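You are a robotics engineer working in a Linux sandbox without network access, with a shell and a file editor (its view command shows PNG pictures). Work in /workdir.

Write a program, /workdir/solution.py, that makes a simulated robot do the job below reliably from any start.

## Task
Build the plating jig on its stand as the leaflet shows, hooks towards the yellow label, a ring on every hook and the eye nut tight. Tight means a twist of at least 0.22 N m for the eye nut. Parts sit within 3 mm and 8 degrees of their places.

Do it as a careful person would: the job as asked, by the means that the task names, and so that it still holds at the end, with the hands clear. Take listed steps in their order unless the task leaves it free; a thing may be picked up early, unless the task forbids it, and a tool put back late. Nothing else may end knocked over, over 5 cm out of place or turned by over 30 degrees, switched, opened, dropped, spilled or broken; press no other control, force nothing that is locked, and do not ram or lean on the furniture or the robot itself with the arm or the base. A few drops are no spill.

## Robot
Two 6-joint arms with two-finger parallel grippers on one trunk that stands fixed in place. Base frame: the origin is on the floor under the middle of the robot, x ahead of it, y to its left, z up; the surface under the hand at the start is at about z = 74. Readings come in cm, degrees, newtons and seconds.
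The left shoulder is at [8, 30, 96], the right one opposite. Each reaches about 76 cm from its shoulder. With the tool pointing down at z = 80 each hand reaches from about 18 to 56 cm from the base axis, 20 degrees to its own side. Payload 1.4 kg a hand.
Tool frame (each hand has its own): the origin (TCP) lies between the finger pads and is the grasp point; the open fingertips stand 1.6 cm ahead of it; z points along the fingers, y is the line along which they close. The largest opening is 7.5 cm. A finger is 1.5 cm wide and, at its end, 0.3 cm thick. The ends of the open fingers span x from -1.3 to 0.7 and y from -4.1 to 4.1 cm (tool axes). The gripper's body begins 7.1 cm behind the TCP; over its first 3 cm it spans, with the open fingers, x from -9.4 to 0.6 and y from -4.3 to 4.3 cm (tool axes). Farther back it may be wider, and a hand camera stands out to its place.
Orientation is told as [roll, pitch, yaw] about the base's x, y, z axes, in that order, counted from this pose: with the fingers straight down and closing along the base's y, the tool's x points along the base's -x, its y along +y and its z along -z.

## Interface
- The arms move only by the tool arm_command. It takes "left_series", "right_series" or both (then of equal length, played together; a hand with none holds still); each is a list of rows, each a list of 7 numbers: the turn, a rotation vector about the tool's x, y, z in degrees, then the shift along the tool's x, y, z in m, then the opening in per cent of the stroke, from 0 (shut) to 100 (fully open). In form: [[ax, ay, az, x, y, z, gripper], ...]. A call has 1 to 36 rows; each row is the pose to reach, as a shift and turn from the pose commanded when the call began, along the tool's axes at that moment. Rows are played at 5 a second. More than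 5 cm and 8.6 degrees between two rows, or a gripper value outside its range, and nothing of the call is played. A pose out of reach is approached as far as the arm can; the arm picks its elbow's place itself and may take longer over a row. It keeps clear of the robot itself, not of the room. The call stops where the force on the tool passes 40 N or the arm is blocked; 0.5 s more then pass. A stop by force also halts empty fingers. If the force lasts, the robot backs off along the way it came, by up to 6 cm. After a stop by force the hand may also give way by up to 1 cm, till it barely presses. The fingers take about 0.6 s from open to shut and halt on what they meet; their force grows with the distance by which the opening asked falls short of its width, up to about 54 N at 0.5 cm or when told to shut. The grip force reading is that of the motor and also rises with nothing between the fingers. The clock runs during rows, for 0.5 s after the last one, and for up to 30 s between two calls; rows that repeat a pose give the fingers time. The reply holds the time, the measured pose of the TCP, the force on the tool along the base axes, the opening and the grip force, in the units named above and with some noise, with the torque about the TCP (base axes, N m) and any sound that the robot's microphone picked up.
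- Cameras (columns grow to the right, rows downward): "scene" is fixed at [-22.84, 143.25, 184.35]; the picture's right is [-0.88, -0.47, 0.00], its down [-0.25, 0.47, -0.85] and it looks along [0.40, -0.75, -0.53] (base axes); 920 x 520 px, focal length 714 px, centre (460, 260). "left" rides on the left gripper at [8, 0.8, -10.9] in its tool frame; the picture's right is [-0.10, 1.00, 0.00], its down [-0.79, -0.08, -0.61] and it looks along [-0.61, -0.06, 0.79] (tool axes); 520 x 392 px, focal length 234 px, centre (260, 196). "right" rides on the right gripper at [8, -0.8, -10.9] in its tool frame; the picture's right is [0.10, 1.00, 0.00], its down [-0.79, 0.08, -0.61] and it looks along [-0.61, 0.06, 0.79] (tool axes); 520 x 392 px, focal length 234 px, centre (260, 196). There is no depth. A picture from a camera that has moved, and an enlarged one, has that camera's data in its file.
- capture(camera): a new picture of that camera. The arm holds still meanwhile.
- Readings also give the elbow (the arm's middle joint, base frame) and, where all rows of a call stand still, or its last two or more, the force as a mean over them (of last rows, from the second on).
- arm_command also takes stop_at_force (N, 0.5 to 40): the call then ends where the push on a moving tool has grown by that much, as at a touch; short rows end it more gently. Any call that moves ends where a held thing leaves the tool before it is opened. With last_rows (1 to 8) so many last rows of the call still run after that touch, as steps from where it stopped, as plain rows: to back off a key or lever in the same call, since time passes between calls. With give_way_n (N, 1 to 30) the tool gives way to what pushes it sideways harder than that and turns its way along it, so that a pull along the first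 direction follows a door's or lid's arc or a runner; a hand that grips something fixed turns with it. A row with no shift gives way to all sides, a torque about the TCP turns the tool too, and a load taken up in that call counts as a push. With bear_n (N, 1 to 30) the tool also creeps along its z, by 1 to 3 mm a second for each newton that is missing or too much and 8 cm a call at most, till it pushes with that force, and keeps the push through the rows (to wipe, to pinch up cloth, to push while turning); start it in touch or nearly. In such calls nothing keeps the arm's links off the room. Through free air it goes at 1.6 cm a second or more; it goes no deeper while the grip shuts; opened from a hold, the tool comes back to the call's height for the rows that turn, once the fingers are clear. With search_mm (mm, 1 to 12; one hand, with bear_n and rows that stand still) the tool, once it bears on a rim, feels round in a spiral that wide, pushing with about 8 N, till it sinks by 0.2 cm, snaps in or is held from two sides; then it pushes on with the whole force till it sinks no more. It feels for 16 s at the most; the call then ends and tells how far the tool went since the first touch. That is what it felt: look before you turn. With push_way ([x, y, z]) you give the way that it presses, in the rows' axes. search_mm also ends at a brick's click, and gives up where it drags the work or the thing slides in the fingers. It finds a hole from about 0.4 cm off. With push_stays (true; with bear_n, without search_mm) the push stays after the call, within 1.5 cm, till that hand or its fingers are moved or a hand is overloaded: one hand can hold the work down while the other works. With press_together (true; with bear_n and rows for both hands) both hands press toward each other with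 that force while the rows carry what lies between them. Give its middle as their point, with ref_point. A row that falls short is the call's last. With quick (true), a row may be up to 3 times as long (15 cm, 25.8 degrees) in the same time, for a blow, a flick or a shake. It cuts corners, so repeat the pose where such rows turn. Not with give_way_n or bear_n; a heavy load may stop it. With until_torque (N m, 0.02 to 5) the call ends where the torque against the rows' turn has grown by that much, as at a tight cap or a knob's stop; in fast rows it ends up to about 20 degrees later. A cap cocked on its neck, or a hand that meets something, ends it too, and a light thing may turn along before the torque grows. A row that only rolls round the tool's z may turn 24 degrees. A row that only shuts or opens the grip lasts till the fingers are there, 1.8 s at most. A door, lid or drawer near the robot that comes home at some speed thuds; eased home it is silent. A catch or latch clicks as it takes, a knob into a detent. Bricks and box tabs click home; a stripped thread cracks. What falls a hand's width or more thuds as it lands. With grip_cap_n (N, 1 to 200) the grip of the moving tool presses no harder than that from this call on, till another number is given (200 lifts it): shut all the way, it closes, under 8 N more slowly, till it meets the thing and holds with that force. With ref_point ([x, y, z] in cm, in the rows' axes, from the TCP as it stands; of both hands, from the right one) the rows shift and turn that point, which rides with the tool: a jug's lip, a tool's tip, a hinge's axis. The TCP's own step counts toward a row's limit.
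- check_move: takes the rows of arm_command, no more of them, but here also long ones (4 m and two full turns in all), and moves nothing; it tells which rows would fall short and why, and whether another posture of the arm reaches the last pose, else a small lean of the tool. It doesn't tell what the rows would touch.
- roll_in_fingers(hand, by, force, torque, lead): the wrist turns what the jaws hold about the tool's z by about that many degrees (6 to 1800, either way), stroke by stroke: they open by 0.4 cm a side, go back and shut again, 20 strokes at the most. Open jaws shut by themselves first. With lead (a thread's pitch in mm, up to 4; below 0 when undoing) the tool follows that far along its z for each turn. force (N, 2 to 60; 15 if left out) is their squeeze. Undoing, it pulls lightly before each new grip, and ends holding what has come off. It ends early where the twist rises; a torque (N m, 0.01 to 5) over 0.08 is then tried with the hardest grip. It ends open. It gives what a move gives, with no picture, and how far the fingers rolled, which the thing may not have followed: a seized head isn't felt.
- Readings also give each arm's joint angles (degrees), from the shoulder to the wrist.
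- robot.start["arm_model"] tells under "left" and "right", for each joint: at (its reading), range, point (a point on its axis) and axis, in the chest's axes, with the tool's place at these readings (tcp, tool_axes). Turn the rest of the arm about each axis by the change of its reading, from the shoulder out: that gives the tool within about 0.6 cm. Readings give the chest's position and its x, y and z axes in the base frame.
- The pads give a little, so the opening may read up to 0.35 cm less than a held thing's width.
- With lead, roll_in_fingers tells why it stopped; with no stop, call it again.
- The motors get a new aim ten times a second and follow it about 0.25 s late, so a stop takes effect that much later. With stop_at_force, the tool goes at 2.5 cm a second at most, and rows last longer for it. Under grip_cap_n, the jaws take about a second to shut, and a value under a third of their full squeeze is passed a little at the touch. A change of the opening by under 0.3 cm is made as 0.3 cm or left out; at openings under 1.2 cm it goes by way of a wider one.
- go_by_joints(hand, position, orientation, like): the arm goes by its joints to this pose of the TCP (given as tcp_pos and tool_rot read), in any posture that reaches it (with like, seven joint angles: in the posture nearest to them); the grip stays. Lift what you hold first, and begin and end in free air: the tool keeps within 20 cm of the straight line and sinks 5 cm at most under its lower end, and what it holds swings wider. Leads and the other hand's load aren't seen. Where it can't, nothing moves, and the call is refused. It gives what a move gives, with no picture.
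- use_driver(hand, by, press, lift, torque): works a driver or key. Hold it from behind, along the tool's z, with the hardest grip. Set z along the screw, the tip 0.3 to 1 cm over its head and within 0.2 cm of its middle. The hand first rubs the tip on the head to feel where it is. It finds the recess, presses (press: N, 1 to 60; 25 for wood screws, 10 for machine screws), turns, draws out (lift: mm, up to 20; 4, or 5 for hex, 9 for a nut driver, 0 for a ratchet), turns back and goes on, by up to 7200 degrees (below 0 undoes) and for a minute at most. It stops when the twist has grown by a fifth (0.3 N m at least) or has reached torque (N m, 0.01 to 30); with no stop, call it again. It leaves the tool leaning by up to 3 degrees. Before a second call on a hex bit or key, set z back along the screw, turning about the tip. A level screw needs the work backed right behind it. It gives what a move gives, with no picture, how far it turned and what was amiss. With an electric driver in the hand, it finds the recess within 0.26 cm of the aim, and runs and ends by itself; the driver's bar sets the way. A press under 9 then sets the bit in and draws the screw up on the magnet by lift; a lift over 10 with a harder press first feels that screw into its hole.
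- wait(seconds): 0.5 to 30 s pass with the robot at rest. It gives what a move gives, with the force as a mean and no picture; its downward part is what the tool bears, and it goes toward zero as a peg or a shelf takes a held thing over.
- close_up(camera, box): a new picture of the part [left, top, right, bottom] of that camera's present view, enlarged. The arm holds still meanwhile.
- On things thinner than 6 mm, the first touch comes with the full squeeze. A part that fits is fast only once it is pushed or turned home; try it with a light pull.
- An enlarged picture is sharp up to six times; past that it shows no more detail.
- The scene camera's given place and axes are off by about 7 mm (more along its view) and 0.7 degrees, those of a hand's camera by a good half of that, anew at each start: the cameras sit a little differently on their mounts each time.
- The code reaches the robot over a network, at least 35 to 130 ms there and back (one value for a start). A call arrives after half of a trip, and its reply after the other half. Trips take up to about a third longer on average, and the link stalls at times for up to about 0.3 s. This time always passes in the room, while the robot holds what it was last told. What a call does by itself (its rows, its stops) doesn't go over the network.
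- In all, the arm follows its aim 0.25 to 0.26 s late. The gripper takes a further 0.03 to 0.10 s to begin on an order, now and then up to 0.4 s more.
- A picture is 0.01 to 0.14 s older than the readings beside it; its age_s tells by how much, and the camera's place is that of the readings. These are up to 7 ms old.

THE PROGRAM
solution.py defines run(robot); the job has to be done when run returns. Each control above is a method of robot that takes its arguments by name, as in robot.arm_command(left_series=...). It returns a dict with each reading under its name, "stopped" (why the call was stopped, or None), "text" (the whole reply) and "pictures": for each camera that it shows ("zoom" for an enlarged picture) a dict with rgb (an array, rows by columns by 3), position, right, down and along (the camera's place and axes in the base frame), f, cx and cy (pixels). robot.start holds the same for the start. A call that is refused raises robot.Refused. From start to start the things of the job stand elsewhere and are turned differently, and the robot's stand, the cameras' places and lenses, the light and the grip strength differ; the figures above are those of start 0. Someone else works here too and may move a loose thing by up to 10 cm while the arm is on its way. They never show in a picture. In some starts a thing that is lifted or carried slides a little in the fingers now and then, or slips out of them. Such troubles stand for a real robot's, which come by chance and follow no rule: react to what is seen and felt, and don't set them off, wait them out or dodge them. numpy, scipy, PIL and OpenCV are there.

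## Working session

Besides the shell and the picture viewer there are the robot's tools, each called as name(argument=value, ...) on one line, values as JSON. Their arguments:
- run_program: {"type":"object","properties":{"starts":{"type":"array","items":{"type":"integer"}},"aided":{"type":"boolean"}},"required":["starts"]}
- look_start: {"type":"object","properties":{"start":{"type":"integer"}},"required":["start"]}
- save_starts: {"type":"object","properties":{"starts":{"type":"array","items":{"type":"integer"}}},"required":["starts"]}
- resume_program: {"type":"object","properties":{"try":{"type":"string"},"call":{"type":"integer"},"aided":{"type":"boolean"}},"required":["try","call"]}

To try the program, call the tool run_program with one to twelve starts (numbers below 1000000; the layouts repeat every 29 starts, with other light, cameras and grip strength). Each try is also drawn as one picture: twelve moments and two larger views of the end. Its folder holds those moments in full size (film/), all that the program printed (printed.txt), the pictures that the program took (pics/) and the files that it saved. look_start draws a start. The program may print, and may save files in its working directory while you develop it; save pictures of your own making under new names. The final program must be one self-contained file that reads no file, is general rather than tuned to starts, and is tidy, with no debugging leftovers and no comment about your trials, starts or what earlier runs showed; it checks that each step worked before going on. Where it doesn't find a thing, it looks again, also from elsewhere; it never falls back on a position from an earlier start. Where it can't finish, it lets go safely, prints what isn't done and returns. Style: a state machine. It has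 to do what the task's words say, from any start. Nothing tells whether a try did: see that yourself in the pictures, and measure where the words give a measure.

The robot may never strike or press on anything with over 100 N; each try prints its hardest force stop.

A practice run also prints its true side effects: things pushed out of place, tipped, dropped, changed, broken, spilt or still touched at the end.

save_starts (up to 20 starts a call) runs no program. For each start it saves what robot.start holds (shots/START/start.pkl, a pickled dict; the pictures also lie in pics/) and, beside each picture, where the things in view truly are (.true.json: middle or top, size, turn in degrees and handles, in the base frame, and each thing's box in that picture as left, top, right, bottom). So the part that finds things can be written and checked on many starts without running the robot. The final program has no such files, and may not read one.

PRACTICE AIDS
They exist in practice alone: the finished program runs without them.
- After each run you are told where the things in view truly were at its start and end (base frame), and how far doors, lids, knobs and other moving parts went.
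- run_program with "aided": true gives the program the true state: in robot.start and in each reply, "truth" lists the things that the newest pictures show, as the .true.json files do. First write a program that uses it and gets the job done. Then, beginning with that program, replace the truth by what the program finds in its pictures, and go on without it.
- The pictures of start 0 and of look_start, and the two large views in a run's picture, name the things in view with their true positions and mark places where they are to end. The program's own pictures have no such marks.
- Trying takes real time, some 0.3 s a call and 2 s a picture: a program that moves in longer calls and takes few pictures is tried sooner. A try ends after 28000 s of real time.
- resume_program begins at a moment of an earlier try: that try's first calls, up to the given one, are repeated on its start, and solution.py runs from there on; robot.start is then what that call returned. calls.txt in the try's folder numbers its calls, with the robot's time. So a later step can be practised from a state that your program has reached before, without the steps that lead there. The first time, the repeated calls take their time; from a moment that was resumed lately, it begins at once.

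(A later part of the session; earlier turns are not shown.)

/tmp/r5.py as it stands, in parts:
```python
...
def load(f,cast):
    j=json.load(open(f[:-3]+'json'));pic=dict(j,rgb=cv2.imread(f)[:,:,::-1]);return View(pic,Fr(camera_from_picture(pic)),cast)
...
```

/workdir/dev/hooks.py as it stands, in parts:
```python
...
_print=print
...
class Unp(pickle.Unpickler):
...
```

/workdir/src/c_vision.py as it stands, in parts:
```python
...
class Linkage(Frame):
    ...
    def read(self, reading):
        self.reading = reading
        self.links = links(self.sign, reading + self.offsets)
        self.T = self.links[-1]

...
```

```bash
cd /workdir; grep -B3 -A2 "left the tool" runs/020_start100/log.txt | cut -c1-200 | head -30; cat > /tmp/c.py <<'E'
exec(open('/workdir/dev/off.py').read())
exec(open('/workdir/dev/hooks.py').read())
b,_,_=Unp(open('/workdir/runs/020_start107/ck0113.pkl','rb')).load()
_print(b.bench.hands[0].reply)
E
python /tmp/c.py; head -c 600 runs/020_start107/calls.txt
```

```text
{'stopped': None, 'text': "time: 156.8\nleft_tcp_pos: [43.42, 5.99, 88.54]\nleft_tool_rot: [-7.1, -51.7, -19.8]\nleft_ft_force: [3.4, -1.8, -0.4]\nleft_wrist_torque: [0.04, 0.06, 0.05]\nleft_grip_width: 4.16\nleft_grasp_force: 0.1\nleft_joint angles: [33.1, 12.9, 0.0, 127.3, -12.1, 93.4, 8.2]\nleft_elbow: [12.59, 25.68, 121.7]\nright_tcp_pos: [53.65, -1.25, 83.15]\nright_tool_rot: [8.0, -48.8, 76.8]\nright_ft_force: [-4.8, -1.8, -0.7]\nright_wrist_torque: [-0.1, -0.03, 0.01]\nright_grip_width: 0.44\nright_grasp_force: 54.2\nright_joint angles: [21.7, 56.0, 0.0, 63.4, 35.0, 46.3, -48.3]\nright_elbow: [28.19, -21.19, 110.79]\nleft joints allow a turn about the tool's z of: [130.0, -110.0]\nchest position: [-0.01, 0.01, 96.01]\nchest axes: [[1.0, 0.0, 0.0], [0.0, 1.0, 0.0], [0.0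, 0.0, 1.0]]", 'time': 156.8, 'left_tcp_pos': [43.42, 5.99, 88.54], 'left_tool_rot': [-7.1, -51.7, -19.8], 'left_ft_force': [3.4, -1.8, -0.4], 'left_wrist_torque': [0.04, 0.06, 0.05], 'left_grip_width': 4.16, 'left_grasp_force': 0.1, 'left_joint angles': [33.1, 12.9, 0.0, 127.3, -12.1, 93.4, 8.2], 'left_elbow': [12.59, 25.68, 121.7], 'right_tcp_pos': [53.65, -1.25, 83.15], 'right_tool_rot': [8.0, -48.8, 76.8], 'right_ft_force': [-4.8, -1.8, -0.7], 'right_wrist_torque': [-0.1, -0.03, 0.01], 'right_grip_width': 0.44, 'right_grasp_force': 54.2, 'right_joint angles': [21.7, 56.0, 0.0, 63.4, 35.0, 46.3, -48.3], 'right_elbow': [28.19, -21.19, 110.79], "left joints allow a turn about the tool's z of": [130.0, -110.0], 'chest position': [-0.01, 0.01, 96.01], 'chest axes': [[1.0, 0.0, 0.0], [0.0, 1.0, 0.0], [0.0, 0.0, 1.0]]}
1 2.3 s arm_command
2 5.1 s arm_command
3 7.3 s arm_command
4 10.1 s arm_command
5 13.5 s arm_command
6 13.6 s capture
7 14.3 s close_up
8 14.5 s close_up
9 14.8 s close_up
10 15.4 s close_up
11 15.6 s close_up
12 15.8 s close_up
13 16.1 s close_up
14 16.2 s close_up
15 16.4 s close_up
16 16.6 s capture
17 17.5 s close_up
18 17.7 s close_up
19 17.9 s close_up
20 18.2 s close_up
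21 18.4 s close_up
22 21.8 s arm_command
23 21.9 s capture
24 22.3 s close_up
25 22.6 s close_up
26 23.2 s capture
27 24.0 s close_up
28 24.3 s close_up
29 27.9 s arm_command
30 28.0 s capture
31 28.8 s close_up
32 29.2
```

```bash
cd /workdir; wc -l src/*; cat src/a_head.py; cat src/b_shapes.py
```

```text
   174 src/a_head.py
   215 src/b_shapes.py
   468 src/c_vision.py
   228 src/d_hand.py
   480 src/e_bench.py
   329 src/f_plan.py
   579 src/g_job.py
  2473 total
"""Builds the plating jig: tubes, hook bars, rings, washer and eye nut, in the leaflet's order.

One Kalman filter holds the arms' calibration, the cameras' mounts and the pose of every thing; it is fed by
fitting the things' outlines to pictures. A sampling planner picks hand, grasp and path for each part, and a
state machine takes each part from "find" to "check". Lengths are in cm, angles in degrees unless noted.
"""
import itertools
import math
from collections import Counter, namedtuple
from functools import lru_cache, partial

import cv2
import numpy as np
from scipy.optimize import linear_sum_assignment
from scipy.sparse.csgraph import shortest_path
from scipy.spatial import ConvexHull
from scipy.spatial.distance import cdist
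from scipy.spatial.transform import Rotation

TABLE = 74.0
SIDES = {"left": 1.0, "right": -1.0}
RANDOM = np.random.default_rng(0)


class Trouble(Exception):
    """A step did not work out; the state machine decides what comes next."""


# ---------------------------------------------------------------- poses

def unit(v):
    v = np.asarray(v, float)
    return v / (np.linalg.norm(v, axis=-1, keepdims=True) + 1e-12)


def rotation(vector):
    """Rotation matrix of a rotation vector in radians."""
    return cv2.Rodrigues(np.asarray(vector, float))[0]


def rotation_vector(R):
    axis = np.array([R[2, 1] - R[1, 2], R[0, 2] - R[2, 0], R[1, 0] - R[0, 1]]) / 2
    sine, cosine = np.linalg.norm(axis), (np.trace(R) - 1) / 2
    if sine < 1e-6:
        return axis if cosine > 0 else cv2.Rodrigues(np.ascontiguousarray(R))[0].ravel()
    return axis * math.atan2(sine, cosine) / sine


def turn(axis, degrees):
    """Pose (or stack of poses) turned about the x, y or z axis."""
    a = np.radians(np.asarray(degrees, float))
    T = np.zeros(a.shape + (4, 4))
    k = "xyz".index(axis)
    i, j = (k + 1) % 3, (k + 2) % 3
    T[..., k, k] = T[..., 3, 3] = 1
    T[..., i, i] = T[..., j, j] = np.cos(a)
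    T[..., j, i] = np.sin(a)
    T[..., i, j] = -np.sin(a)
    return T


def shift(x=0.0, y=0.0, z=0.0):
    """Pose (or stack of poses) shifted from the origin."""
    p = np.stack(np.broadcast_arrays(x, y, z), -1)
    T = np.tile(np.eye(4), p.shape[:-1] + (1, 1))
    T[..., :3, 3] = p
    return T


def pose(R, p):
    T = np.eye(4)
    T[:3, :3], T[:3, 3] = R, p
    return T


def inverse(T):
    return np.linalg.inv(T)


def carry(T, points):
    """Points of a frame, seen from its parent."""
    return np.asarray(points, float) @ np.swapaxes(T[..., :3, :3], -1, -2) + (
        T[:3, 3] if T.ndim == 2 else T[..., None, :3, 3])


def nudge(step):
    """Pose of a small step: three shifts and a rotation vector in radians."""
    return pose(rotation(step[3:]), step[:3])


def step_of(T):
    return np.r_[T[:3, 3], rotation_vector(T[:3, :3])]


def apart(A, B):
    """Distance and angle between two poses."""
    step = step_of(inverse(A) @ B)
    return np.linalg.norm(step[:3]), math.degrees(np.linalg.norm(step[3:]))


def spread(*sigmas):
    """Covariance of a pose from standard deviations: (shift, angle) or three shifts and three angles."""
    s = np.repeat(np.array(sigmas, float), 6 // len(sigmas))
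    return np.diag(np.r_[s[:3], np.radians(s[3:])] ** 2)


def ramp(x, low, high):
    return np.clip((x - low) / (high - low), 0, 1)


def azimuth_of(v):
    return math.degrees(math.atan2(v[1], v[0]))


DOWN = turn("y", 180)


def pointing(azimuth, pitch, roll=0.0):
    """Tool orientation: fingers raised by pitch from straight down, towards the azimuth."""
    return turn("z", azimuth) @ turn("y", -np.asarray(pitch)) @ DOWN @ turn("z", roll)


# ---------------------------------------------------------------- the arms' kinematics

LIMITS = np.array([[-148, 173], [-88, 118], [2, 175], [-88, 88], [2, 178], [-118, 118]], float)
UPPER_ARM, FOREARM, FOREARM_RISE, WRIST, HAND, HAND_OFFSET, SHOULDER = 26.4, 24.5, 6.0, 7.4, 16.63, 4.4, 2.0
JOINT_AXES = (2, 1, 1, 1, 0, 2)


def links(sign, q):
    """Frames of the six joints and of the tool, from the arm's base; sign is 1 on the left."""
    q = np.asarray(q, float)
    base = turn("z", -sign * q[..., 0])
    shoulder = base @ shift(SHOULDER) @ turn("y", q[..., 1])
    elbow = shoulder @ shift(z=UPPER_ARM) @ turn("y", q[..., 2] - 90)
    wrist = elbow @ shift(FOREARM, 0, FOREARM_RISE) @ turn("y", q[..., 3] - 90)
    swing = wrist @ shift(z=-WRIST) @ turn("x", sign * (q[..., 4] - 90))
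    roll = swing @ turn("z", sign * q[..., 5])
    return base, shoulder, elbow, wrist, swing, roll, roll @ shift(-HAND_OFFSET, 0, -HAND) @ DOWN


def moments(sign, q, weights):
    """Joint torques in N m that hold up some weights: each a link's number, a point on it, and newtons."""
    frames, torques = links(sign, q), np.zeros(np.shape(q))
    for link, point, newtons in weights:
        place = (frames[link] @ [*point, 1])[..., :3]
        for k, T in enumerate(frames[:min(link + 1, 6)]):
            torques[..., k] += np.cross(T[..., :3, JOINT_AXES[k]], place - T[..., :3, 3])[..., 2] * newtons / 100
    return torques * [-sign, 1, 1, 1, sign, sign]


def joints_for(sign, T):
    """Joint angles for tool poses in the arm's base, and how many degrees they have to spare."""
    R = T[..., :3, :3]
    V = T[..., :3, 3] - R @ [HAND_OFFSET, 0, HAND]
    azimuth = np.degrees(np.arctan2(V[..., 1], V[..., 0]))
    level = turn("z", -azimuth)[..., :3, :3] @ R
    pitch = np.arctan2(-level[..., 0, 2], -level[..., 2, 2])
    swing = np.degrees(np.arcsin(np.clip(level[..., 1, 2], -1, 1)))
    out = np.hypot(V[..., 0], V[..., 1]) - SHOULDER + WRIST * np.sin(pitch)
    up = V[..., 2] + WRIST * np.cos(pitch)
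    fore = math.hypot(FOREARM, FOREARM_RISE)
    cosine = (out ** 2 + up ** 2 - UPPER_ARM ** 2 - fore ** 2) / (2 * UPPER_ARM * fore)
    bend = np.arccos(np.clip(cosine, -1, 1))
    shoulder = np.degrees(np.arctan2(out, up) - np.arctan2(fore * np.sin(bend), UPPER_ARM + fore * np.cos(bend)))
    elbow = np.degrees(bend + math.atan2(FOREARM_RISE, FOREARM))
    wrist = (np.degrees(pitch) - shoulder - elbow) % 360 - 180
    rest = (turn("x", -swing) @ turn("y", -np.degrees(pitch)))[..., :3, :3] @ level @ DOWN[:3, :3]
    roll = np.degrees(np.arctan2(rest[..., 1, 0], rest[..., 0, 0]))
    q = np.stack([-sign * azimuth, shoulder, elbow, wrist, 90 + sign * swing, sign * roll], -1)
    spare = np.minimum(q - LIMITS[:, 0], LIMITS[:, 1] - q)
    spare[..., 2] = np.minimum(spare[..., 2], (np.degrees(bend) - 14) / 2 - 100 * np.maximum(cosine - 1, 0))
    spare[..., 4] -= 8
    return q, spare.min(-1)


# ---------------------------------------------------------------- shapes of the things

def block(xs, ys, zs):
    return np.array([[x, y, z] for x in xs for y in ys for z in zs], float)


def circle(radius, count, z=0.0):
    a = np.arange(count) * 2 * math.pi / count
    return np.c_[radius * np.cos(a), radius * np.sin(a), np.full(count, z)]


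def drum(radius, low, high, count=32):
    return np.vstack([circle(radius, count, low), circle(radius, count, high)])


def upright_circle(radius, z=0.0):
    return circle(radius, 48)[:, [2, 0, 1]] + [0, 0, z]


def rounded_triangle(side, radius):
    """Centre line of a triangle in the y-z plane, apex up, about its centroid."""
    points = []
    for corner in (90, 210, 330):
        centre = side / math.sqrt(3) * np.array([math.cos(math.radians(corner)), math.sin(math.radians(corner))])
        arc = np.radians(corner + np.linspace(-60, 60, 5))
        points += list(centre + radius * np.c_[np.cos(arc), np.sin(arc)])
        ahead = np.array([math.cos(math.radians(corner + 150)), math.sin(math.radians(corner + 150))])
        points += list(points[-1] + np.arange(1, 12)[:, None] / 12 * side * ahead)
    return np.c_[np.zeros(len(points)), points]


class Shape:
    """Painted convex pieces and at most one closed wire.

    slim is half the width of its thinnest telling part; rough is how far its outline may be misjudged.
    """

    def __init__(self, pieces=(), wire=None, slim=0.5, rough=0.02):
        self.pieces, self.wire, self.slim, self.rough = pieces, wire, slim, rough
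        self.paints = np.array([paint for _, paint in pieces] + ([wire[2]] if wire else []))
        self.planes, self.first = np.zeros((0, 4)), []
        self.ends, self.faces, self.owner = np.zeros((0, 2, 3)), np.zeros((0, 2, 4)), np.zeros(0, int)
        for index, (points, _) in enumerate(pieces):
            hull = ConvexHull(points)
            self.first.append(len(self.planes))
            self.planes = np.vstack([self.planes, np.unique(hull.equations.round(5) + 0.0, axis=0)])
            creases = [(np.delete(corners, k), [face, other])
                       for face, (corners, others) in enumerate(zip(hull.simplices, hull.neighbors))
                       for k, other in enumerate(others)
                       if other > face and hull.equations[face, :3] @ hull.equations[other, :3] < 0.9999]
            self.ends = np.vstack([self.ends, [points[corners] for corners, _ in creases]])
            self.faces = np.vstack([self.faces, [hull.equations[pair] for _, pair in creases]])
            self.owner = np.r_[self.owner, [index] * len(creases)]
        self.boxes = np.array([[points.min(0), points.max(0)] for points, _ in pieces]
                              + ([[wire[0].min(0) - wire[1], wire[0].max(0) + wire[1]]] if wire else []))
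        self.corners = block(*np.array([self.boxes[:, 0].min(0), self.boxes[:, 1].max(0)]).T)
        self.middle = self.corners.mean(0)
        self.radius = np.linalg.norm(self.corners[0] - self.middle)

    def depths(self, eye, rays):
        """How far along each ray each part is met; infinite for a miss."""
        found = []
        if self.first:
            slope = rays @ self.planes[:, :3].T
            t = -(self.planes[:, :3] @ eye + self.planes[:, 3]) / np.where(np.abs(slope) < 1e-9, 1e-9, slope)
            enter = np.maximum.reduceat(np.where(slope < 0, t, -np.inf), self.first, 1)
            leave = np.minimum.reduceat(np.where(slope >= 0, t, np.inf), self.first, 1)
            found.append(np.where((enter < leave) & (enter > 0), enter, np.inf))
        if self.wire:
            line, length = self.wire[0] - eye, np.linalg.norm(rays, axis=1, keepdims=True)
            along = rays / length @ line.T
            hit = ((line ** 2).sum(1) - along ** 2 < self.wire[1] ** 2) & (along > 0)
            found.append(np.where(hit, along, np.inf).min(1, keepdims=True) / length)
        return np.hstack(found)

    def distance(self, points):
        """Distance of points from the shape, never overstated; negative inside."""
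        beyond = np.maximum(self.boxes[:, 0] - points[:, None], points[:, None] - self.boxes[:, 1])
        distance = np.linalg.norm(np.maximum(beyond, 0), axis=2) + np.minimum(beyond.max(2), 0)
        if self.first:
            faces = np.maximum.reduceat(points @ self.planes[:, :3].T + self.planes[:, 3], self.first, 1)
            distance[:, :len(self.first)] = np.maximum(distance[:, :len(self.first)], faces)
        if self.wire:
            distance[:, -1] = cdist(points, self.wire[0]).min(1) - self.wire[1]
        return distance.min(1)

    def rim(self, eye):
        """The outline as seen from the eye: its segments, their outward directions and their parts.

        Glossy green shows no colour at a grazing angle; wood is told by the edges of its top.
        """
        grazing = 0.14 * (self.paints[self.owner] == "green") * np.linalg.norm(eye - self.ends.mean(1), axis=1)
        facing = self.faces[..., :3] @ eye + self.faces[..., 3] > grazing[:, None] * (self.faces[..., 2] > 0.9)
        top_of_wood = (self.faces[..., 2] > 0.9).any(1) & facing.any(1)
        on_rim = np.where(self.paints[self.owner] == "wood", top_of_wood, facing[:, 0] != facing[:, 1])
        ends, outward, owner = self.ends[on_rim], self.faces[on_rim, :, :3].sum(1), self.owner[on_rim]
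        if self.wire:
            line = np.stack([self.wire[0], np.roll(self.wire[0], 1, 0)], 1)
            across = unit(np.cross(line[:, 1] - line[:, 0], line[:, 0] - eye))
            for side in (across, -across):
                ends = np.vstack([ends, line + self.wire[1] * side[:, None]])
                outward, owner = np.vstack([outward, side]), np.r_[owner, [len(self.first)] * len(line)]
        return ends, outward, owner


PLATE_TOP, POST_TOP, STUD_FOOT, STUD_TOP = 1.6, 24.0, 24.4, 26.2
TUBE_LENGTH, HUB_HEIGHT, WASHER_HEIGHT, EYE_CENTRE = 6.0, 1.6, 0.5, 3.55
HOOK_PLACES = (-12.0, -4.0, 4.0, 12.0)
HOOK_PROFILE = ((-0.5, 1.04), (-1.59, 1.04), (-2.18, 0.42), (-2.88, 0.42), (-3.68, 1.28))
DIP_X, DIP_Z = -2.53, 0.42
SLOT_PITCH, ROW_PITCH, RACK_FLOOR, RACK_TOP = 4.2, 7.8, 0.94, 2.1


def bar_pieces():
    section = [(x * a, 0.74 + z * b) for x, z in ((0.52, 0.54), (0.45, 0.61)) for a in (1, -1) for b in (1, -1)]
    hub = [block((-half, half), (-half, half), zs) for half, zs in ((1.38, (0.09, 1.53)), (1.2, (0, HUB_HEIGHT)))]
    pieces = [(np.vstack(hub), "green")]
    pieces += [(np.array([(x, sign * y, z) for x, z in section for y in (1.4, 13.0)]), "green") for sign in (1, -1)]
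    for place in HOOK_PLACES:
        for stretch in zip(HOOK_PROFILE, HOOK_PROFILE[1:]):
            corners = [(x, place + y, z - down) for x, z in stretch for y in (-0.28, 0.28) for down in (0, 0.27)]
            pieces.append((np.array(corners), "mirror"))
    return pieces


def rack_pieces():
    pieces = [(block((-8.47, 8.47), (-11.97, 11.97), (0, RACK_FLOOR)), "wood")]
    for slot in (np.arange(4) - 1.5) * SLOT_PITCH:
        pieces += [(block((slot + side * 0.32, slot + side * 0.84), (-11.2, 11.2), (RACK_FLOOR, RACK_TOP)), "wood")
                   for side in (1, -1)]
    return pieces


@lru_cache(maxsize=None)
def hand_shape(opening):
    """Fingers and gripper body in the tool's frame."""
    pieces = [(block((-9.4, 0.6), (-4.5, 4.5), (-9.0, -7.1)), "gripper"),
              (drum(3.0, -19.0, -9.0, 8) - [HAND_OFFSET, 0, 0], "gripper")]
    stations = ((1.6, -0.55, 0.0, 0.22), (-1.5, -3.3, 0.0, 0.72), (-5.7, -7.0, 0.35, 2.7))
    for sign in (1, -1):
        for pair, paint in ((stations[:2], "finger"), (stations[1:], "gripper")):
            pieces.append((np.array([(x, sign * (opening / 2 + y), z) for z, back, inner, outer in pair
                                     for x in (back, 0.62) for y in (inner, outer)]), paint))
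        pieces.append((block((-9.4, 0.62), sign * (opening / 2 + np.array([0.35, 2.7])), (-7.1, -5.7)), "gripper"))
    return Shape(pieces, slim=0.6)


SHAPES = {
    "stand": Shape([(block((-6, 6), (-8.5, 8.5), (0, PLATE_TOP)), "grey"),
                    (np.vstack([block((-0.6, 0.6), (-0.6, 0.6), (PLATE_TOP, POST_TOP)),
                                block((-0.4, 0.4), (-0.4, 0.4), (STUD_FOOT,))]), "copper"),
                    (np.vstack([drum(0.36, STUD_FOOT, STUD_TOP - 0.2, 16), circle(0.31, 16, STUD_TOP)]), "copper")],
                   slim=0.6),
    "rack": Shape(rack_pieces(), slim=0.2, rough=0.04),
    "leaflet": Shape([(carry(turn("y", 30), block((0, 0.2), (-21, 21), (0, 30.7))), "paper")], slim=3.0, rough=0.3),
    "tube": Shape([(drum(1.4, -TUBE_LENGTH / 2, TUBE_LENGTH / 2), "yellow")], slim=1.0),
    "bar": Shape(bar_pieces(), slim=0.5),
    "washer": Shape([(drum(1.4, -WASHER_HEIGHT / 2, WASHER_HEIGHT / 2), "copper")], slim=0.4),
    "nut": Shape([(drum(1.2, 0, 1.4), "copper")]
                 + [(block((-0.25, 0.25), (0.58 * sign, 1.12 * sign), (1.4, 2.4)), "copper") for sign in (1, -1)],
                 wire=(upright_circle(1.35, EYE_CENTRE), 0.35, "copper"), slim=0.35),
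    "large ring": Shape(wire=(upright_circle(2.16), 0.245, "steel"), slim=0.2, rough=0.03),
    "triangle ring": Shape(wire=(rounded_triangle(3.0, 0.65), 0.205, "steel"), slim=0.2, rough=0.03),
    "small ring": Shape(wire=(upright_circle(1.5), 0.2, "brass"), slim=0.2, rough=0.03),
}
RING_KINDS = ("large ring", "triangle ring", "small ring")
RING_SLOTS = [(kind, shift((slot - 1.5) * SLOT_PITCH, (1 - row) * ROW_PITCH, RACK_FLOOR - SHAPES[kind].corners[0, 2]))
              for row, kind in enumerate(RING_KINDS) for slot in range(4)]
LINK_SHAPES = {1: Shape([(block((-3, 3), (-3.3, 3.3), (-3, UPPER_ARM + 3)), "robot")]),
               2: Shape([(block((-3, FOREARM + 3), (-3.3, 3.3), (0, FOREARM_RISE + 3)), "robot")]),
               3: Shape([(block((-3, 7), (-3.3, 3.3), (-WRIST - 3, 3)), "robot")])}
POST = Shape(SHAPES["stand"].pieces[1:])
CAMERA = Shape([(block((7, 10.5), (-2.5, 2.5), (-13.6, -10.2)), "robot"),
                (block((0, 7), (-1, 1), (-13, -11)), "robot")])
CHEST = Shape([(block((-20, 9), (-45, 45), (-16, -5)), "robot")])
FOG = Shape([(block((0, 60), (-70, 70), (0, 27)), "unknown")])
MIST = Shape([(block((18, 100), (-70, 110), (0, 7)), "unknown")])


@lru_cache(maxsize=None)
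def hand_balls(sign):
    """Balls that fill the shut hand, in the tool's frame: centre, radius, extra room wanted, and way of opening."""
    rows = ((1.45, (-0.45, 0.45), 0.12, 0.17, 0), (0.7, (-1.1, -0.35, 0.38), 0.18, 0.22, 0),
            (-0.3, (-1.9, -0.8, 0.3), 0.27, 0.3, 0), (-1.5, (-2.9, -1.3, 0.25), 0.37, 0.4, 0.1),
            (-3.0, (-4.0, -2.0, -0.1), 0.8, 0.7, 0.1), (-4.7, (-5.2, -2.8, -0.4), 1.25, 1.0, 0.2),
            (-6.4, (-8.2, -5.4, -2.8, -0.5), 1.5, 1.2, 0.2))
    balls = [(x, side * y, z, radius, room, side) for z, xs, y, radius, room in rows for x in xs for side in (1, -1)]
    balls += [(x, y, -8.05, 1.1, 0.2, 0) for x in (-8.5, -5.8, -3.0, -0.4) for y in (-3.5, -1.75, 0, 1.75, 3.5)]
    balls += [(-HAND_OFFSET, 0, -11.5, 3.3, 0.5, 0), (-HAND_OFFSET, 0, -HAND, 3.8, 0.8, 0), (2, 0, -12, 0.9, 0.3, 0),
              (5, 0, -12, 0.9, 0.3, 0), (8.8, 0.8 * sign, -11.9, 1.7, 0.2, 0)]
    return np.array(balls)


ARM_BALLS = {1: np.array([(0, 0, z, 4.2, 1.0) for z in (14, 20, UPPER_ARM)]),
             2: np.array([(x, 0, FOREARM_RISE, 3.8, 1.0) for x in (4, 9, 14, 19, FOREARM)]),
             3: np.array([(4, 0, -WRIST, 3.3, 1.0)])}


@lru_cache(maxsize=None)
def load_balls(kind):
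    """Balls that fill a carried thing, in its own frame."""
    if kind == "bar":
        balls = [(0, y, 0.75, 0.7) for y in np.linspace(-12.4, 12.4, 19)] + [(0, 0, 0.8, 0.8)]
        balls += [(x, y, 0.7, 0.65) for y in HOOK_PLACES for x in (-1.8, -3.1)]
    elif kind == "tube":
        balls = [(0, 0, z, 1.4) for z in (-1.6, 0, 1.6)]
    elif kind == "nut":
        balls = [(0, 0, 1.2, 1.2), (0, 0, EYE_CENTRE, 1.7)]
    elif kind == "washer":
        balls = [(*point, 0.25) for point in circle(1.15, 8)]
    else:
        balls = [(*point, SHAPES[kind].wire[1]) for point in SHAPES[kind].wire[0][::3]]
    return np.c_[balls, np.zeros((len(balls), 2))]
```

```bash
cd /workdir; cat src/c_vision.py
```

```text
# ---------------------------------------------------------------- pictures

WOOD = np.array([0.21, 0.33, 5.05])
SHARP, DIRECTIONS = ("steel", "brass", "mirror", "wood"), 16
PAINTS = {
    "green": lambda red, warm, light: ramp(-red, 0.05, 0.35),
    "yellow": lambda red, warm, light: ramp(warm - 1.5 * red, 0.25, 0.6) * ramp(red, -0.1, 0),
    "copper": lambda red, warm, light: ramp(red, 0.29, 0.43) * ramp(warm - 1.5 * red, 0.35, 0.15),
    "grey": lambda red, warm, light: ramp(warm, 0.25, 0.1) * ramp(red, -0.25, -0.12),
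    "finger": lambda red, warm, light: ramp(warm, 0.3, 0.15) * ramp(light, 4.9, 4.4),
    "paper": lambda red, warm, light: ramp(warm, 0.22, 0.12) * ramp(red, -0.12, -0.05) * ramp(light, 4.9, 5.15),
    "steel": lambda red, warm, light: ramp(warm + red, 0.6, 0.3) * ramp(red, -0.25, -0.12),
    "brass": lambda red, warm, light: ramp(warm, 0.55, 0.85),
    "table": lambda red, warm, light: ramp(abs(red - 0.22), 0.16, 0.1) * ramp(abs(warm - 0.38), 0.24, 0.16),
}


class View:
    """One picture, with the frame of its camera and the camera's colour cast."""

    def __init__(self, picture, frame, cast):
        self.rgb, self.frame, self.cast = picture["rgb"].astype(np.float32), frame, cast
        self.focal, self.centre = picture["f"], np.array([picture["cx"], picture["cy"]])
        self.size = np.array(self.rgb.shape[1::-1])
        self.maps = {}
        self.refresh()

    def refresh(self):
        self.camera = self.frame.world()
        self.eye = self.camera[:3, 3]

    def local(self, points):
        return (points - self.eye) @ self.camera[:3, :3]

    def project(self, points):
        local = self.local(points)
        return self.centre + self.focal * local[..., :2] / np.maximum(local[..., 2:], 0.5)

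    def rays(self, pixels):
        flat = (pixels - self.centre) / self.focal
        return np.concatenate([flat, np.ones(flat.shape[:-1] + (1,))], -1) @ self.camera[:3, :3].T

    def on_level(self, pixels, z):
        rays = self.rays(pixels)
        return self.eye + rays * (z - self.eye[2]) / np.minimum(rays[..., 2:], -1e-3)

    def inside(self, pixels, border=4):
        return np.all((pixels > border) & (pixels < self.size - border), -1)

    def colour(self, rgb):
        """Redness, warmth and lightness, with the camera's cast taken out."""
        r, g, b = np.moveaxis(np.log(rgb + 6), -1, 0)
        return r - g - self.cast[0], g - b - self.cast[1], (r + g + b) / 3 - self.cast[2]

    def paint_map(self, paint, blur=0):
        if (paint, blur) not in self.maps:
            if blur:
                self.maps[paint, blur] = cv2.GaussianBlur(self.paint_map(paint), (0, 0), blur / 2)
            else:
                self.maps[paint, blur] = PAINTS[paint](*self.colour(self.rgb)).astype(np.float32)
        return self.maps[paint, blur]

    def edge_maps(self):
        """Sharp edges of any colour: their strength, their direction, and the distance to them by direction."""
        if "edges" not in self.maps:
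            down, right = np.gradient(cv2.GaussianBlur(np.sqrt(self.rgb + 6), (0, 0), 0.8), axis=(0, 1))
            slope = np.sqrt((down ** 2 + right ** 2).sum(2))
            angle = np.arctan2(2 * (down * right).sum(2), (right ** 2 - down ** 2).sum(2)) / 2
            grid, across = np.dstack(np.indices(slope.shape)[::-1]) + 0.5, np.dstack([np.cos(angle), np.sin(angle)])
            beside = [[lookup(slope, grid + k * way * across) for way in (1, -1)] for k in (1, 3)]
            strength = (slope - np.mean(beside[1], 0)) / (0.025 + 0.6 * np.percentile(slope, 30))
            crest = (slope >= np.max(beside[0], 0)) & (strength > 1) & (slope > 1.3 * np.min(beside[1], 0))
            labels = cv2.connectedComponents(np.uint8(crest))[1]
            crest &= np.bincount(labels.ravel(), np.minimum(strength, 5).ravel())[labels] > 30
            distances = [cv2.distanceTransform(np.uint8(~(crest & (np.cos(2 * (angle - way)) > 0.84))), cv2.DIST_L2, 3)
                         for way in np.arange(DIRECTIONS) * math.pi / DIRECTIONS]
            self.maps["edges"] = strength, angle, np.array(distances)
        return self.maps["edges"]

    def edge_distance(self, pixels, normals):
        """Distance in pixels to the nearest sharp edge that has about this normal."""
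        way = np.round(np.arctan2(normals[..., 1], normals[..., 0]) * DIRECTIONS / math.pi).astype(int) % DIRECTIONS
        column, row = np.moveaxis(np.clip(pixels, 0, self.size - 1).astype(int), -1, 0)
        return self.edge_maps()[2][way, row, column]

    def slopes(self, points, normals, origin):
        """How the points move along their normals in the picture, per step of their thing about the origin."""
        local = self.local(points)
        gradient = np.c_[normals, -(normals * local[:, :2]).sum(1) / local[:, 2]] * self.focal / local[:, 2:]
        gradient = gradient @ self.camera[:3, :3].T
        return np.c_[gradient, np.cross(points - origin, gradient)]


def lookup(image, pixels):
    pixels = (pixels - 0.5).astype(np.float32)
    return cv2.remap(image, pixels[..., 0], pixels[..., 1], cv2.INTER_LINEAR, borderMode=cv2.BORDER_REPLICATE)


def colour_cast(view):
    """How many samples of the table's wood show, and the camera's cast that they give."""
    pixels = view.project(block(np.arange(28, 62.0), np.arange(-25, 60.0), (TABLE,)))
    pixels = pixels[view.inside(pixels)]
    if len(pixels) < 300:
        return 0, view.cast
    red, warm, light = view.colour(lookup(view.rgb, pixels[None])[0])
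    wood = (red > 0.08) & (red < 0.5) & (warm > 0.15) & (warm < 0.7) & (light > 4.2)
    if wood.sum() < 200:
        return 0, view.cast
    return wood.sum(), np.median([red[wood], warm[wood], light[wood]], 1) - WOOD + view.cast


def first_hits(view, pixels, shape, T):
    """Depth at which each pixel's ray meets each part of a shape."""
    rays, to_middle = view.rays(pixels), carry(T, shape.middle) - view.eye
    near = np.linalg.norm(np.cross(unit(rays), to_middle), axis=1) < shape.radius
    depths = np.full((len(pixels), len(shape.paints)), np.inf)
    if near.any():
        depths[near] = shape.depths((view.eye - T[:3, 3]) @ T[:3, :3], rays[near] @ T[:3, :3])
    return depths


def outline(view, shape, T, others, gap=6.0):
    """Points of a shape's outline that should show in the picture, their picture normals and their paints."""
    ends, outward, owner = shape.rim((view.eye - T[:3, 3]) @ T[:3, :3])
    ends, outward = carry(T, ends), outward @ T[:3, :3].T
    pixels = view.project(ends)
    lengths = np.linalg.norm(np.diff(np.clip(pixels, -view.size, 2 * view.size), axis=1)[:, 0], axis=1)
    enlarged = view.focal > 20 * view.local(ends[:, 0])[:, 2]
    lengths *= np.isin(shape.paints[owner], [*PAINTS, "wood"]) | (shape.paints[owner] == "mirror") & enlarged
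    counts = np.diff(np.r_[0, np.round(np.cumsum(np.minimum(lengths / gap, 120)))]).astype(int)
    which = np.repeat(np.arange(len(counts)), counts)
    share = (np.arange(len(which)) - (np.cumsum(counts) - counts)[which] + 0.5) / counts[which]
    along = ends[which, 1] - ends[which, 0]
    points = ends[which, 0] + along * share[:, None]
    shown = view.inside(view.project(points)) & (view.local(points)[:, 2] > 2)
    which, along, points = which[shown], along[shown], points[shown]
    pixels, depth, owner = view.project(points), view.local(points)[:, 2:], owner[which]
    normals = unit(view.project(points + along * 1e-3) - pixels)[:, ::-1] * [-1, 1]
    normals *= np.sign(((view.project(points + 1e-3 * outward[which]) - pixels) * normals).sum(1))[:, None]
    paints, count = shape.paints[owner], len(points)
    probes = np.vstack([pixels - 1.5 * normals, pixels + 3.0 * normals])
    clear = np.ones(count, bool)
    for index, (other, place) in enumerate([(shape, T)] + others):
        hits = first_hits(view, probes, other, place)
        if index == 0:
            hits[np.arange(count), owner] = np.inf
            hits[count + np.flatnonzero(owner < len(shape.pieces)), owner[owner < len(shape.pieces)]] = np.inf
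        alike = np.isfinite(hits[count:]) & (paints[:, None] == other.paints) & (other.paints != "wood")
        clear &= ~((np.minimum(hits[:count], hits[count:]) < depth - 0.1) | alike).any(1)
    return points[clear], normals[clear], paints[clear]


def find_edges(view, pixels, normals, paints, reach):
    """Where along each normal its paint ends, and how clearly."""
    offsets = np.arange(-reach - 4, reach + 5.0)
    line = pixels[:, None] + offsets[:, None] * normals[:, None]
    tangents = normals[:, None, ::-1] * [-1, 1]
    rgb = sum(lookup(view.rgb, line + k * tangents) for k in (-1, 0, 1)) / 3
    colour, painted = view.colour(rgb), np.zeros(rgb.shape[:2])
    for paint in set(paints):
        painted[paints == paint] = PAINTS[paint](*colour)[paints == paint]

    def mean_at(values, *places):
        return sum(values[:, k:k + 2 * reach + 1] for k in places) / len(places)

    jump = np.linalg.norm(mean_at(rgb, 3) - mean_at(rgb, 5), axis=2)
    score = (mean_at(painted, 1, 2, 3) - mean_at(painted, 5, 6, 7)) * (0.6 + 0.4 * ramp(jump, 0, 60))
    places, rows = np.arange(-reach, reach + 1), np.arange(len(pixels))
    best = np.argmax(score * (1 - 0.4 * (places / (reach + 1)) ** 2), 1)
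    near = rgb[rows[:, None], best[:, None] + np.arange(9)]
    change = np.maximum((-np.diff(near, axis=1) * (near[:, :2] - near[:, 7:]).mean(1)[:, None]).sum(2), 0)
    change[:, [0, -1]] = 0
    change = np.maximum(change - 0.3 * change.max(1, keepdims=True), 0)
    return places[best] + change @ (np.arange(8) - 3.5) / (change.sum(1) + 1e-9), score[rows, best]


def find_sharp_edges(view, pixels, normals, reach):
    """Where along each normal a sharp edge crosses it, and how clearly; for metal, which mirrors any colour."""
    strength, angle, _ = view.edge_maps()
    offsets, rows = np.arange(-reach - 1, reach + 2.0), np.arange(len(pixels))
    line, tangents = pixels[:, None] + offsets[:, None] * normals[:, None], normals[:, None, ::-1] * [-1, 1]
    facing = np.arctan2(normals[:, 1:], normals[:, :1])
    profile = sum(lookup(strength, line + k * tangents) for k in (-1.5, 0, 1.5)) / 3
    square = lookup(np.cos(2 * angle), line) * np.cos(2 * facing) + lookup(np.sin(2 * angle), line) * np.sin(2 * facing)
    before, here, after = profile[:, :-2], profile[:, 1:-1], profile[:, 2:]
    score = ramp(here, 0.3, 3.0) * ramp(square[:, 1:-1], 0.5, 0.8) * (here >= np.maximum(before, after))
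    best = np.argmax(score * (1 - 0.6 * (offsets[1:-1] / (reach + 1)) ** 2), 1)
    peak = (after - before) / np.maximum(2 * (2 * here - before - after), 1e-6)
    return offsets[best + 1] + np.clip(peak[rows, best], -0.5, 0.5), score[rows, best]


def stepped(T, step, origin):
    """T after a step in world axes about the origin."""
    R = rotation(step[3:])
    return pose(R, origin - R @ origin + step[:3]) @ T


def paint_rater(view, points, normals, paints, origin):
    """Rates steps of an outline by the paint inside it against the paint outside, or by sharp edges along it."""
    def rate(steps, scale):
        pixels = view.project(points + steps[:, None, :3] + np.cross(steps[:, None, 3:], points - origin))
        score = np.zeros(len(steps))
        for paint in set(paints):
            k = paints == paint
            if paint in SHARP:
                score += (1 / (1 + (view.edge_distance(pixels[:, k], normals[k]) / min(scale, 5)) ** 2)).sum(1)
            else:
                image = view.paint_map(paint, 2 ** int(math.log2(scale)))
                inner, outer = (lookup(image, pixels[:, k] + sign * scale * normals[k]) for sign in (-1, 1))
                score += (inner - outer).sum(1)
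        return score / len(points)
    return rate


def wire_rater(view, shape, T, others):
    """Rates steps of a shiny wire by the sharp edges along both its sides, and a little by its paint."""
    line, thickness, paint = shape.wire
    line = line @ T[:3, :3].T
    grid = block(*(np.arange(3.0, size, 6) for size in view.size), (0,))[:, :2]
    near = np.linalg.norm(np.cross(unit(view.rays(grid)), T[:3, 3] - view.eye), axis=1) < shape.radius
    nearest = np.full(len(grid), 1e3)
    for other, place in others:
        nearest[near] = np.minimum(nearest[near], first_hits(view, grid[near], other, place).min(1))
    nearest = cv2.erode(nearest.reshape(-1, len(set(grid[:, 1]))).T.astype(np.float32), np.ones((2, 2)))

    def rate(steps, scale):
        points = line @ np.swapaxes(Rotation.from_rotvec(steps[:, 3:]).as_matrix(), 1, 2) + steps[:, None, :3] + T[:3, 3]
        pixels, depth = view.project(points), view.local(points)[..., 2]
        along = np.roll(pixels, 1, 1) - np.roll(pixels, -1, 1)
        normals, half = unit(along)[..., ::-1] * [-1, 1], (thickness * view.focal / np.maximum(depth, 2))[..., None]
        weights, image, score = np.sqrt(np.linalg.norm(along, axis=2)), view.paint_map(paint, 2), 0
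        for side in (normals, -normals):
            rim = pixels + half * side
            fits = 1 / (1 + (view.edge_distance(rim, normals) / scale) ** 2)
            fits += 0.3 * (lookup(image, pixels + 0.5 * half * side) - lookup(image, rim + (1.5 + scale) * side))
            shown = view.inside(rim) & (lookup(nearest, rim / 6) > depth - 0.3)
            score += (np.where(shown, fits, 0.55) * weights).sum(1) / weights.sum(1)
        return score
    return rate


def coarse_step(view, shape, T, others, prior):
    """Random search, within the prior, for the step that lays the outline on its borders in the picture."""
    origin = T[:3, 3]
    points, normals, paints = outline(view, shape, T, others)
    picked = RANDOM.permutation(len(points))[:130]
    if len(picked) < 8:
        return np.zeros(6)
    points, normals, paints = points[picked], normals[picked], paints[picked]
    root = np.linalg.cholesky(prior)
    slopes = view.slopes(points, normals, origin) @ root
    stiffness = slopes.T @ slopes / len(points)
    doubt = math.sqrt(np.trace(stiffness))
    if doubt < 1.0:
        return np.zeros(6)
    slim = shape.slim * view.focal / np.median(view.local(points)[:, 2])
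    scale, kept = max(min(doubt / 1.5, slim), 1.5), 12
    if shape.pieces:
        rate = paint_rater(view, points, normals, paints, origin)
    else:
        rate, scale, kept = wire_rater(view, shape, T, others), min(scale, 4.0), 30
    tries = RANDOM.normal(size=(int(np.clip(400 * doubt / scale, 400, 2000)), 6)) * 1.3
    tries[0] = 0
    for _ in range(4 + int(math.log2(scale))):
        best = tries[np.argsort(0.008 * (tries ** 2).sum(1) - rate(tries @ root.T, scale))[:kept]]
        jitter = np.linalg.cholesky(np.linalg.inv(3 * np.eye(6) + stiffness / (0.7 * scale) ** 2))
        tries = np.vstack([best, np.repeat(best, 20, 0) + RANDOM.normal(size=(20 * kept, 6)) @ jitter.T])
        scale = max(scale * 0.6, 1.5)
    return root @ best[0]


class Fit:
    """A shape's outline fitted to a picture, starting from a pose T with a prior on steps about its origin.

    The shape's own errors put a floor under the result's certainty, most of all along the line of sight.
    """

    def __init__(self, view, shape, T, others, prior):
        origin, self.quality, self.count, self.surprise = T[:3, 3], 0.0, 0, 0.0
        floor = spread(0.01, 0.1) + np.pad(np.outer(*[0.01 * (origin - view.eye)] * 2), (0, 3))
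        self.step, self.pose = coarse_step(view, shape, T, others, prior + floor), T
        certainty = np.linalg.inv(prior + floor)
        for reach in (5, 4, 3, 2) if shape.pieces else (3, 3, 2):
            place = stepped(T, self.step, origin)
            points, normals, paints = outline(view, shape, place, others, 5.0)
            self.count = len(points)
            if self.count < 10:
                return
            pixels, sharp, (offsets, score) = view.project(points), np.isin(paints, SHARP), np.zeros((2, self.count))
            if sharp.any():
                offsets[sharp], score[sharp] = find_sharp_edges(view, pixels[sharp], normals[sharp], reach)
            if not sharp.all():
                offsets[~sharp], score[~sharp] = find_edges(view, pixels[~sharp], normals[~sharp], paints[~sharp], reach)
            slopes = np.c_[view.slopes(points, normals, place[:3, 3]), np.ones(self.count)]
            noise = np.hypot(0.4, shape.rough * view.focal / view.local(points)[:, 2])
            base = np.zeros((7, 7))
            base[:6, :6], base[6, 6] = certainty, 1 / (0.7 * np.median(noise)) ** 2
            change = np.zeros(7)
            for _ in range(4):
                miss = offsets - slopes @ change
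                trust = (score > 0.2) / (1 + (miss / np.maximum(0.5 * reach, 1.5 * noise)) ** 2) ** 2
                weights = trust / noise ** 2 * min(1.0, 30 / (trust.sum() + 1e-9))
                total = base + slopes.T @ (slopes * weights[:, None])
                change = np.linalg.solve(total, slopes.T @ (weights * offsets) - base @ np.r_[self.step, 0])
            self.step = np.r_[self.step[:3] + change[:3],
                              rotation_vector(rotation(change[3:6]) @ rotation(self.step[3:]))]
        total = np.linalg.inv(np.linalg.inv(total)[:6, :6])
        self.pose, self.surprise = stepped(T, self.step, origin), self.step @ certainty @ self.step
        self.quality = np.mean((score > 0.2) & (np.abs(offsets - slopes @ change) < np.maximum(1.2, 1.5 * noise)))
        if not shape.pieces:
            inner = pixels - normals * 0.6 * shape.wire[1] * view.focal / view.local(points)[:, 2:]
            self.metal = lookup(view.paint_map(shape.wire[2], 2), inner[None]).mean()
        weight = 0.02 + 0.5 * ramp(self.quality, 0.45, 0.85) ** 2
        damping = weight * np.linalg.inv(np.eye(6) + weight * (total - certainty) @ floor)
        self.information, self.pull = damping @ (total - certainty), damping @ total @ self.step


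# ---------------------------------------------------------------- what is believed about the poses

def skew(v):
    return np.array([[0, -v[2], v[1]], [v[2], 0, -v[0]], [-v[1], v[0], 0]])


class Belief:
    """Covariance of the errors of all frames, six numbers each."""

    def __init__(self):
        self.frames, self.covariance = [], np.zeros((0, 0))

    def enrol(self, frame):
        frame.slots = slice(len(self.covariance), len(self.covariance) + 6)
        self.frames.append(frame)
        self.covariance = np.pad(self.covariance, (0, 6))

    def snapshot(self):
        return self.covariance.copy(), [(frame, dict(vars(frame))) for frame in self.frames]

    def restore(self, snapshot):
        self.covariance, self.frames = snapshot[0], [frame for frame, _ in snapshot[1]]
        for frame, state in snapshot[1]:
            vars(frame).update(state)

    def reset(self, frame, doubt):
        self.covariance[frame.slots] = self.covariance[:, frame.slots] = 0
        self.loosen(frame, doubt)

    def loosen(self, frame, doubt):
        self.covariance[frame.slots, frame.slots] += doubt

    def fade(self, frame, keep, doubt):
        """Lets a frame's offset fade towards zero and its covariance towards the given one."""
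        frame.T = nudge(keep * step_of(frame.T))
        self.covariance[frame.slots] *= keep
        self.covariance[:, frame.slots] *= keep
        self.loosen(frame, doubt * (1 - keep ** 2))

    def relative(self, frame, reference, origin):
        """How the errors move a frame against another, about the origin, and the covariance of that."""
        effect = frame.effect(origin) - reference.effect(origin)
        return effect, effect @ self.covariance @ effect.T + spread(0.01, 0.02)

    def absorb(self, frame, camera, fit):
        """Takes in a fit of a frame's pose against a camera."""
        T = frame.world()
        effect, prior = self.relative(frame, camera, T[:3, 3])
        posterior = np.linalg.inv(np.linalg.inv(prior) + fit.information)
        wanted = inverse(camera.world()) @ stepped(T, posterior @ fit.pull, T[:3, 3])
        gain = self.covariance @ effect.T @ np.linalg.inv(prior)
        self.covariance -= gain @ (prior - posterior) @ gain.T
        self.covariance = (self.covariance + self.covariance.T) / 2
        for _ in range(2 if np.linalg.norm(fit.step[3:]) > 0.02 else 1):
            goal, now = camera.world() @ wanted, frame.world()
            errors = gain @ np.r_[goal[:3, 3] - now[:3, 3], rotation_vector(goal[:3, :3] @ now[:3, :3].T)]
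            for each in self.frames:
                each.correct(errors[each.slots])


class Frame:
    """An uncertain pose on a parent frame; None is the world."""

    kind = "hand"

    def __init__(self, belief, parent, T, doubt):
        self.belief = belief
        belief.enrol(self)
        self.put(parent, T, doubt)

    def put(self, parent, T, doubt):
        self.parent, self.T = parent, T
        self.belief.reset(self, doubt)

    def world(self):
        return self.T if self.parent is None else self.parent.world() @ self.T

    def correct(self, errors):
        self.T = self.T @ nudge(errors)

    def own_effect(self, origin):
        T = self.world()
        R = T[:3, :3]
        return np.block([[R, skew(T[:3, 3] - origin) @ R], [np.zeros((3, 3)), R]])

    def effect(self, origin):
        """This frame's step about the origin, in world axes, per error of every frame."""
        effect = np.zeros((6, len(self.belief.covariance))) if self.parent is None else self.parent.effect(origin)
        effect[:, self.slots] = self.own_effect(origin)
        return effect


class Linkage(Frame):
    """An arm from its base to its tool; its errors are the offsets of the joint readings."""

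    def __init__(self, belief, base, sign, reading):
        self.sign, self.offsets = sign, np.zeros(6)
        super().__init__(belief, base, np.eye(4), np.diag(np.radians([1.5, 1.0, 1.5, 2.0, 2.5, 3.0]) ** 2))
        self.read(reading)

    def read(self, reading):
        self.reading = reading
        self.links = links(self.sign, reading + self.offsets)
        self.T = self.links[-1]

    def correct(self, errors):
        self.offsets = self.offsets + np.degrees(errors)
        self.read(self.reading)

    def own_effect(self, origin):
        base, senses = self.parent.world(), (-self.sign, 1, 1, 1, self.sign, self.sign)
        columns = []
        for link, axis, sense in zip(self.links, JOINT_AXES, senses):
            T = base @ link
            columns.append(np.r_[np.cross(T[:3, 3] - origin, T[:3, axis]), T[:3, axis]] * sense)
        return np.array(columns).T


class Thing(Frame):
    """A frame with a shape. Its slack tells how far it may have moved on its parent since it was last seen."""

    def __init__(self, belief, kind, parent, T, doubt):
        self.kind, self.shape, self.last_fit, self.tries = kind, SHAPES[kind], None, Counter()
        super().__init__(belief, parent, T, doubt)

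    def put(self, parent, T, doubt, slack=None):
        super().put(parent, T, doubt)
        self.slack = doubt if slack is None else slack
        self.lost = self.sought = self.guessed = self.propped = False

    def lose(self, last_seen):
        self.put(None, last_seen, spread(1.0, 10.0))
        self.lost = True

    def support(self):
        return "table" if self.parent is None else self.parent.kind

    def stir(self, share):
        self.belief.loosen(self, self.slack * share ** 2)

    def corners(self):
        return carry(self.world(), self.shape.corners)


def in_own_axes(doubt, T):
    """A covariance of steps in a parent's frame, as one of steps of the thing at T."""
    back = T[:3, :3].T
    adjoint = np.block([[back, -back @ skew(T[:3, 3])], [np.zeros((3, 3)), back]])
    return adjoint @ doubt @ adjoint.T
```

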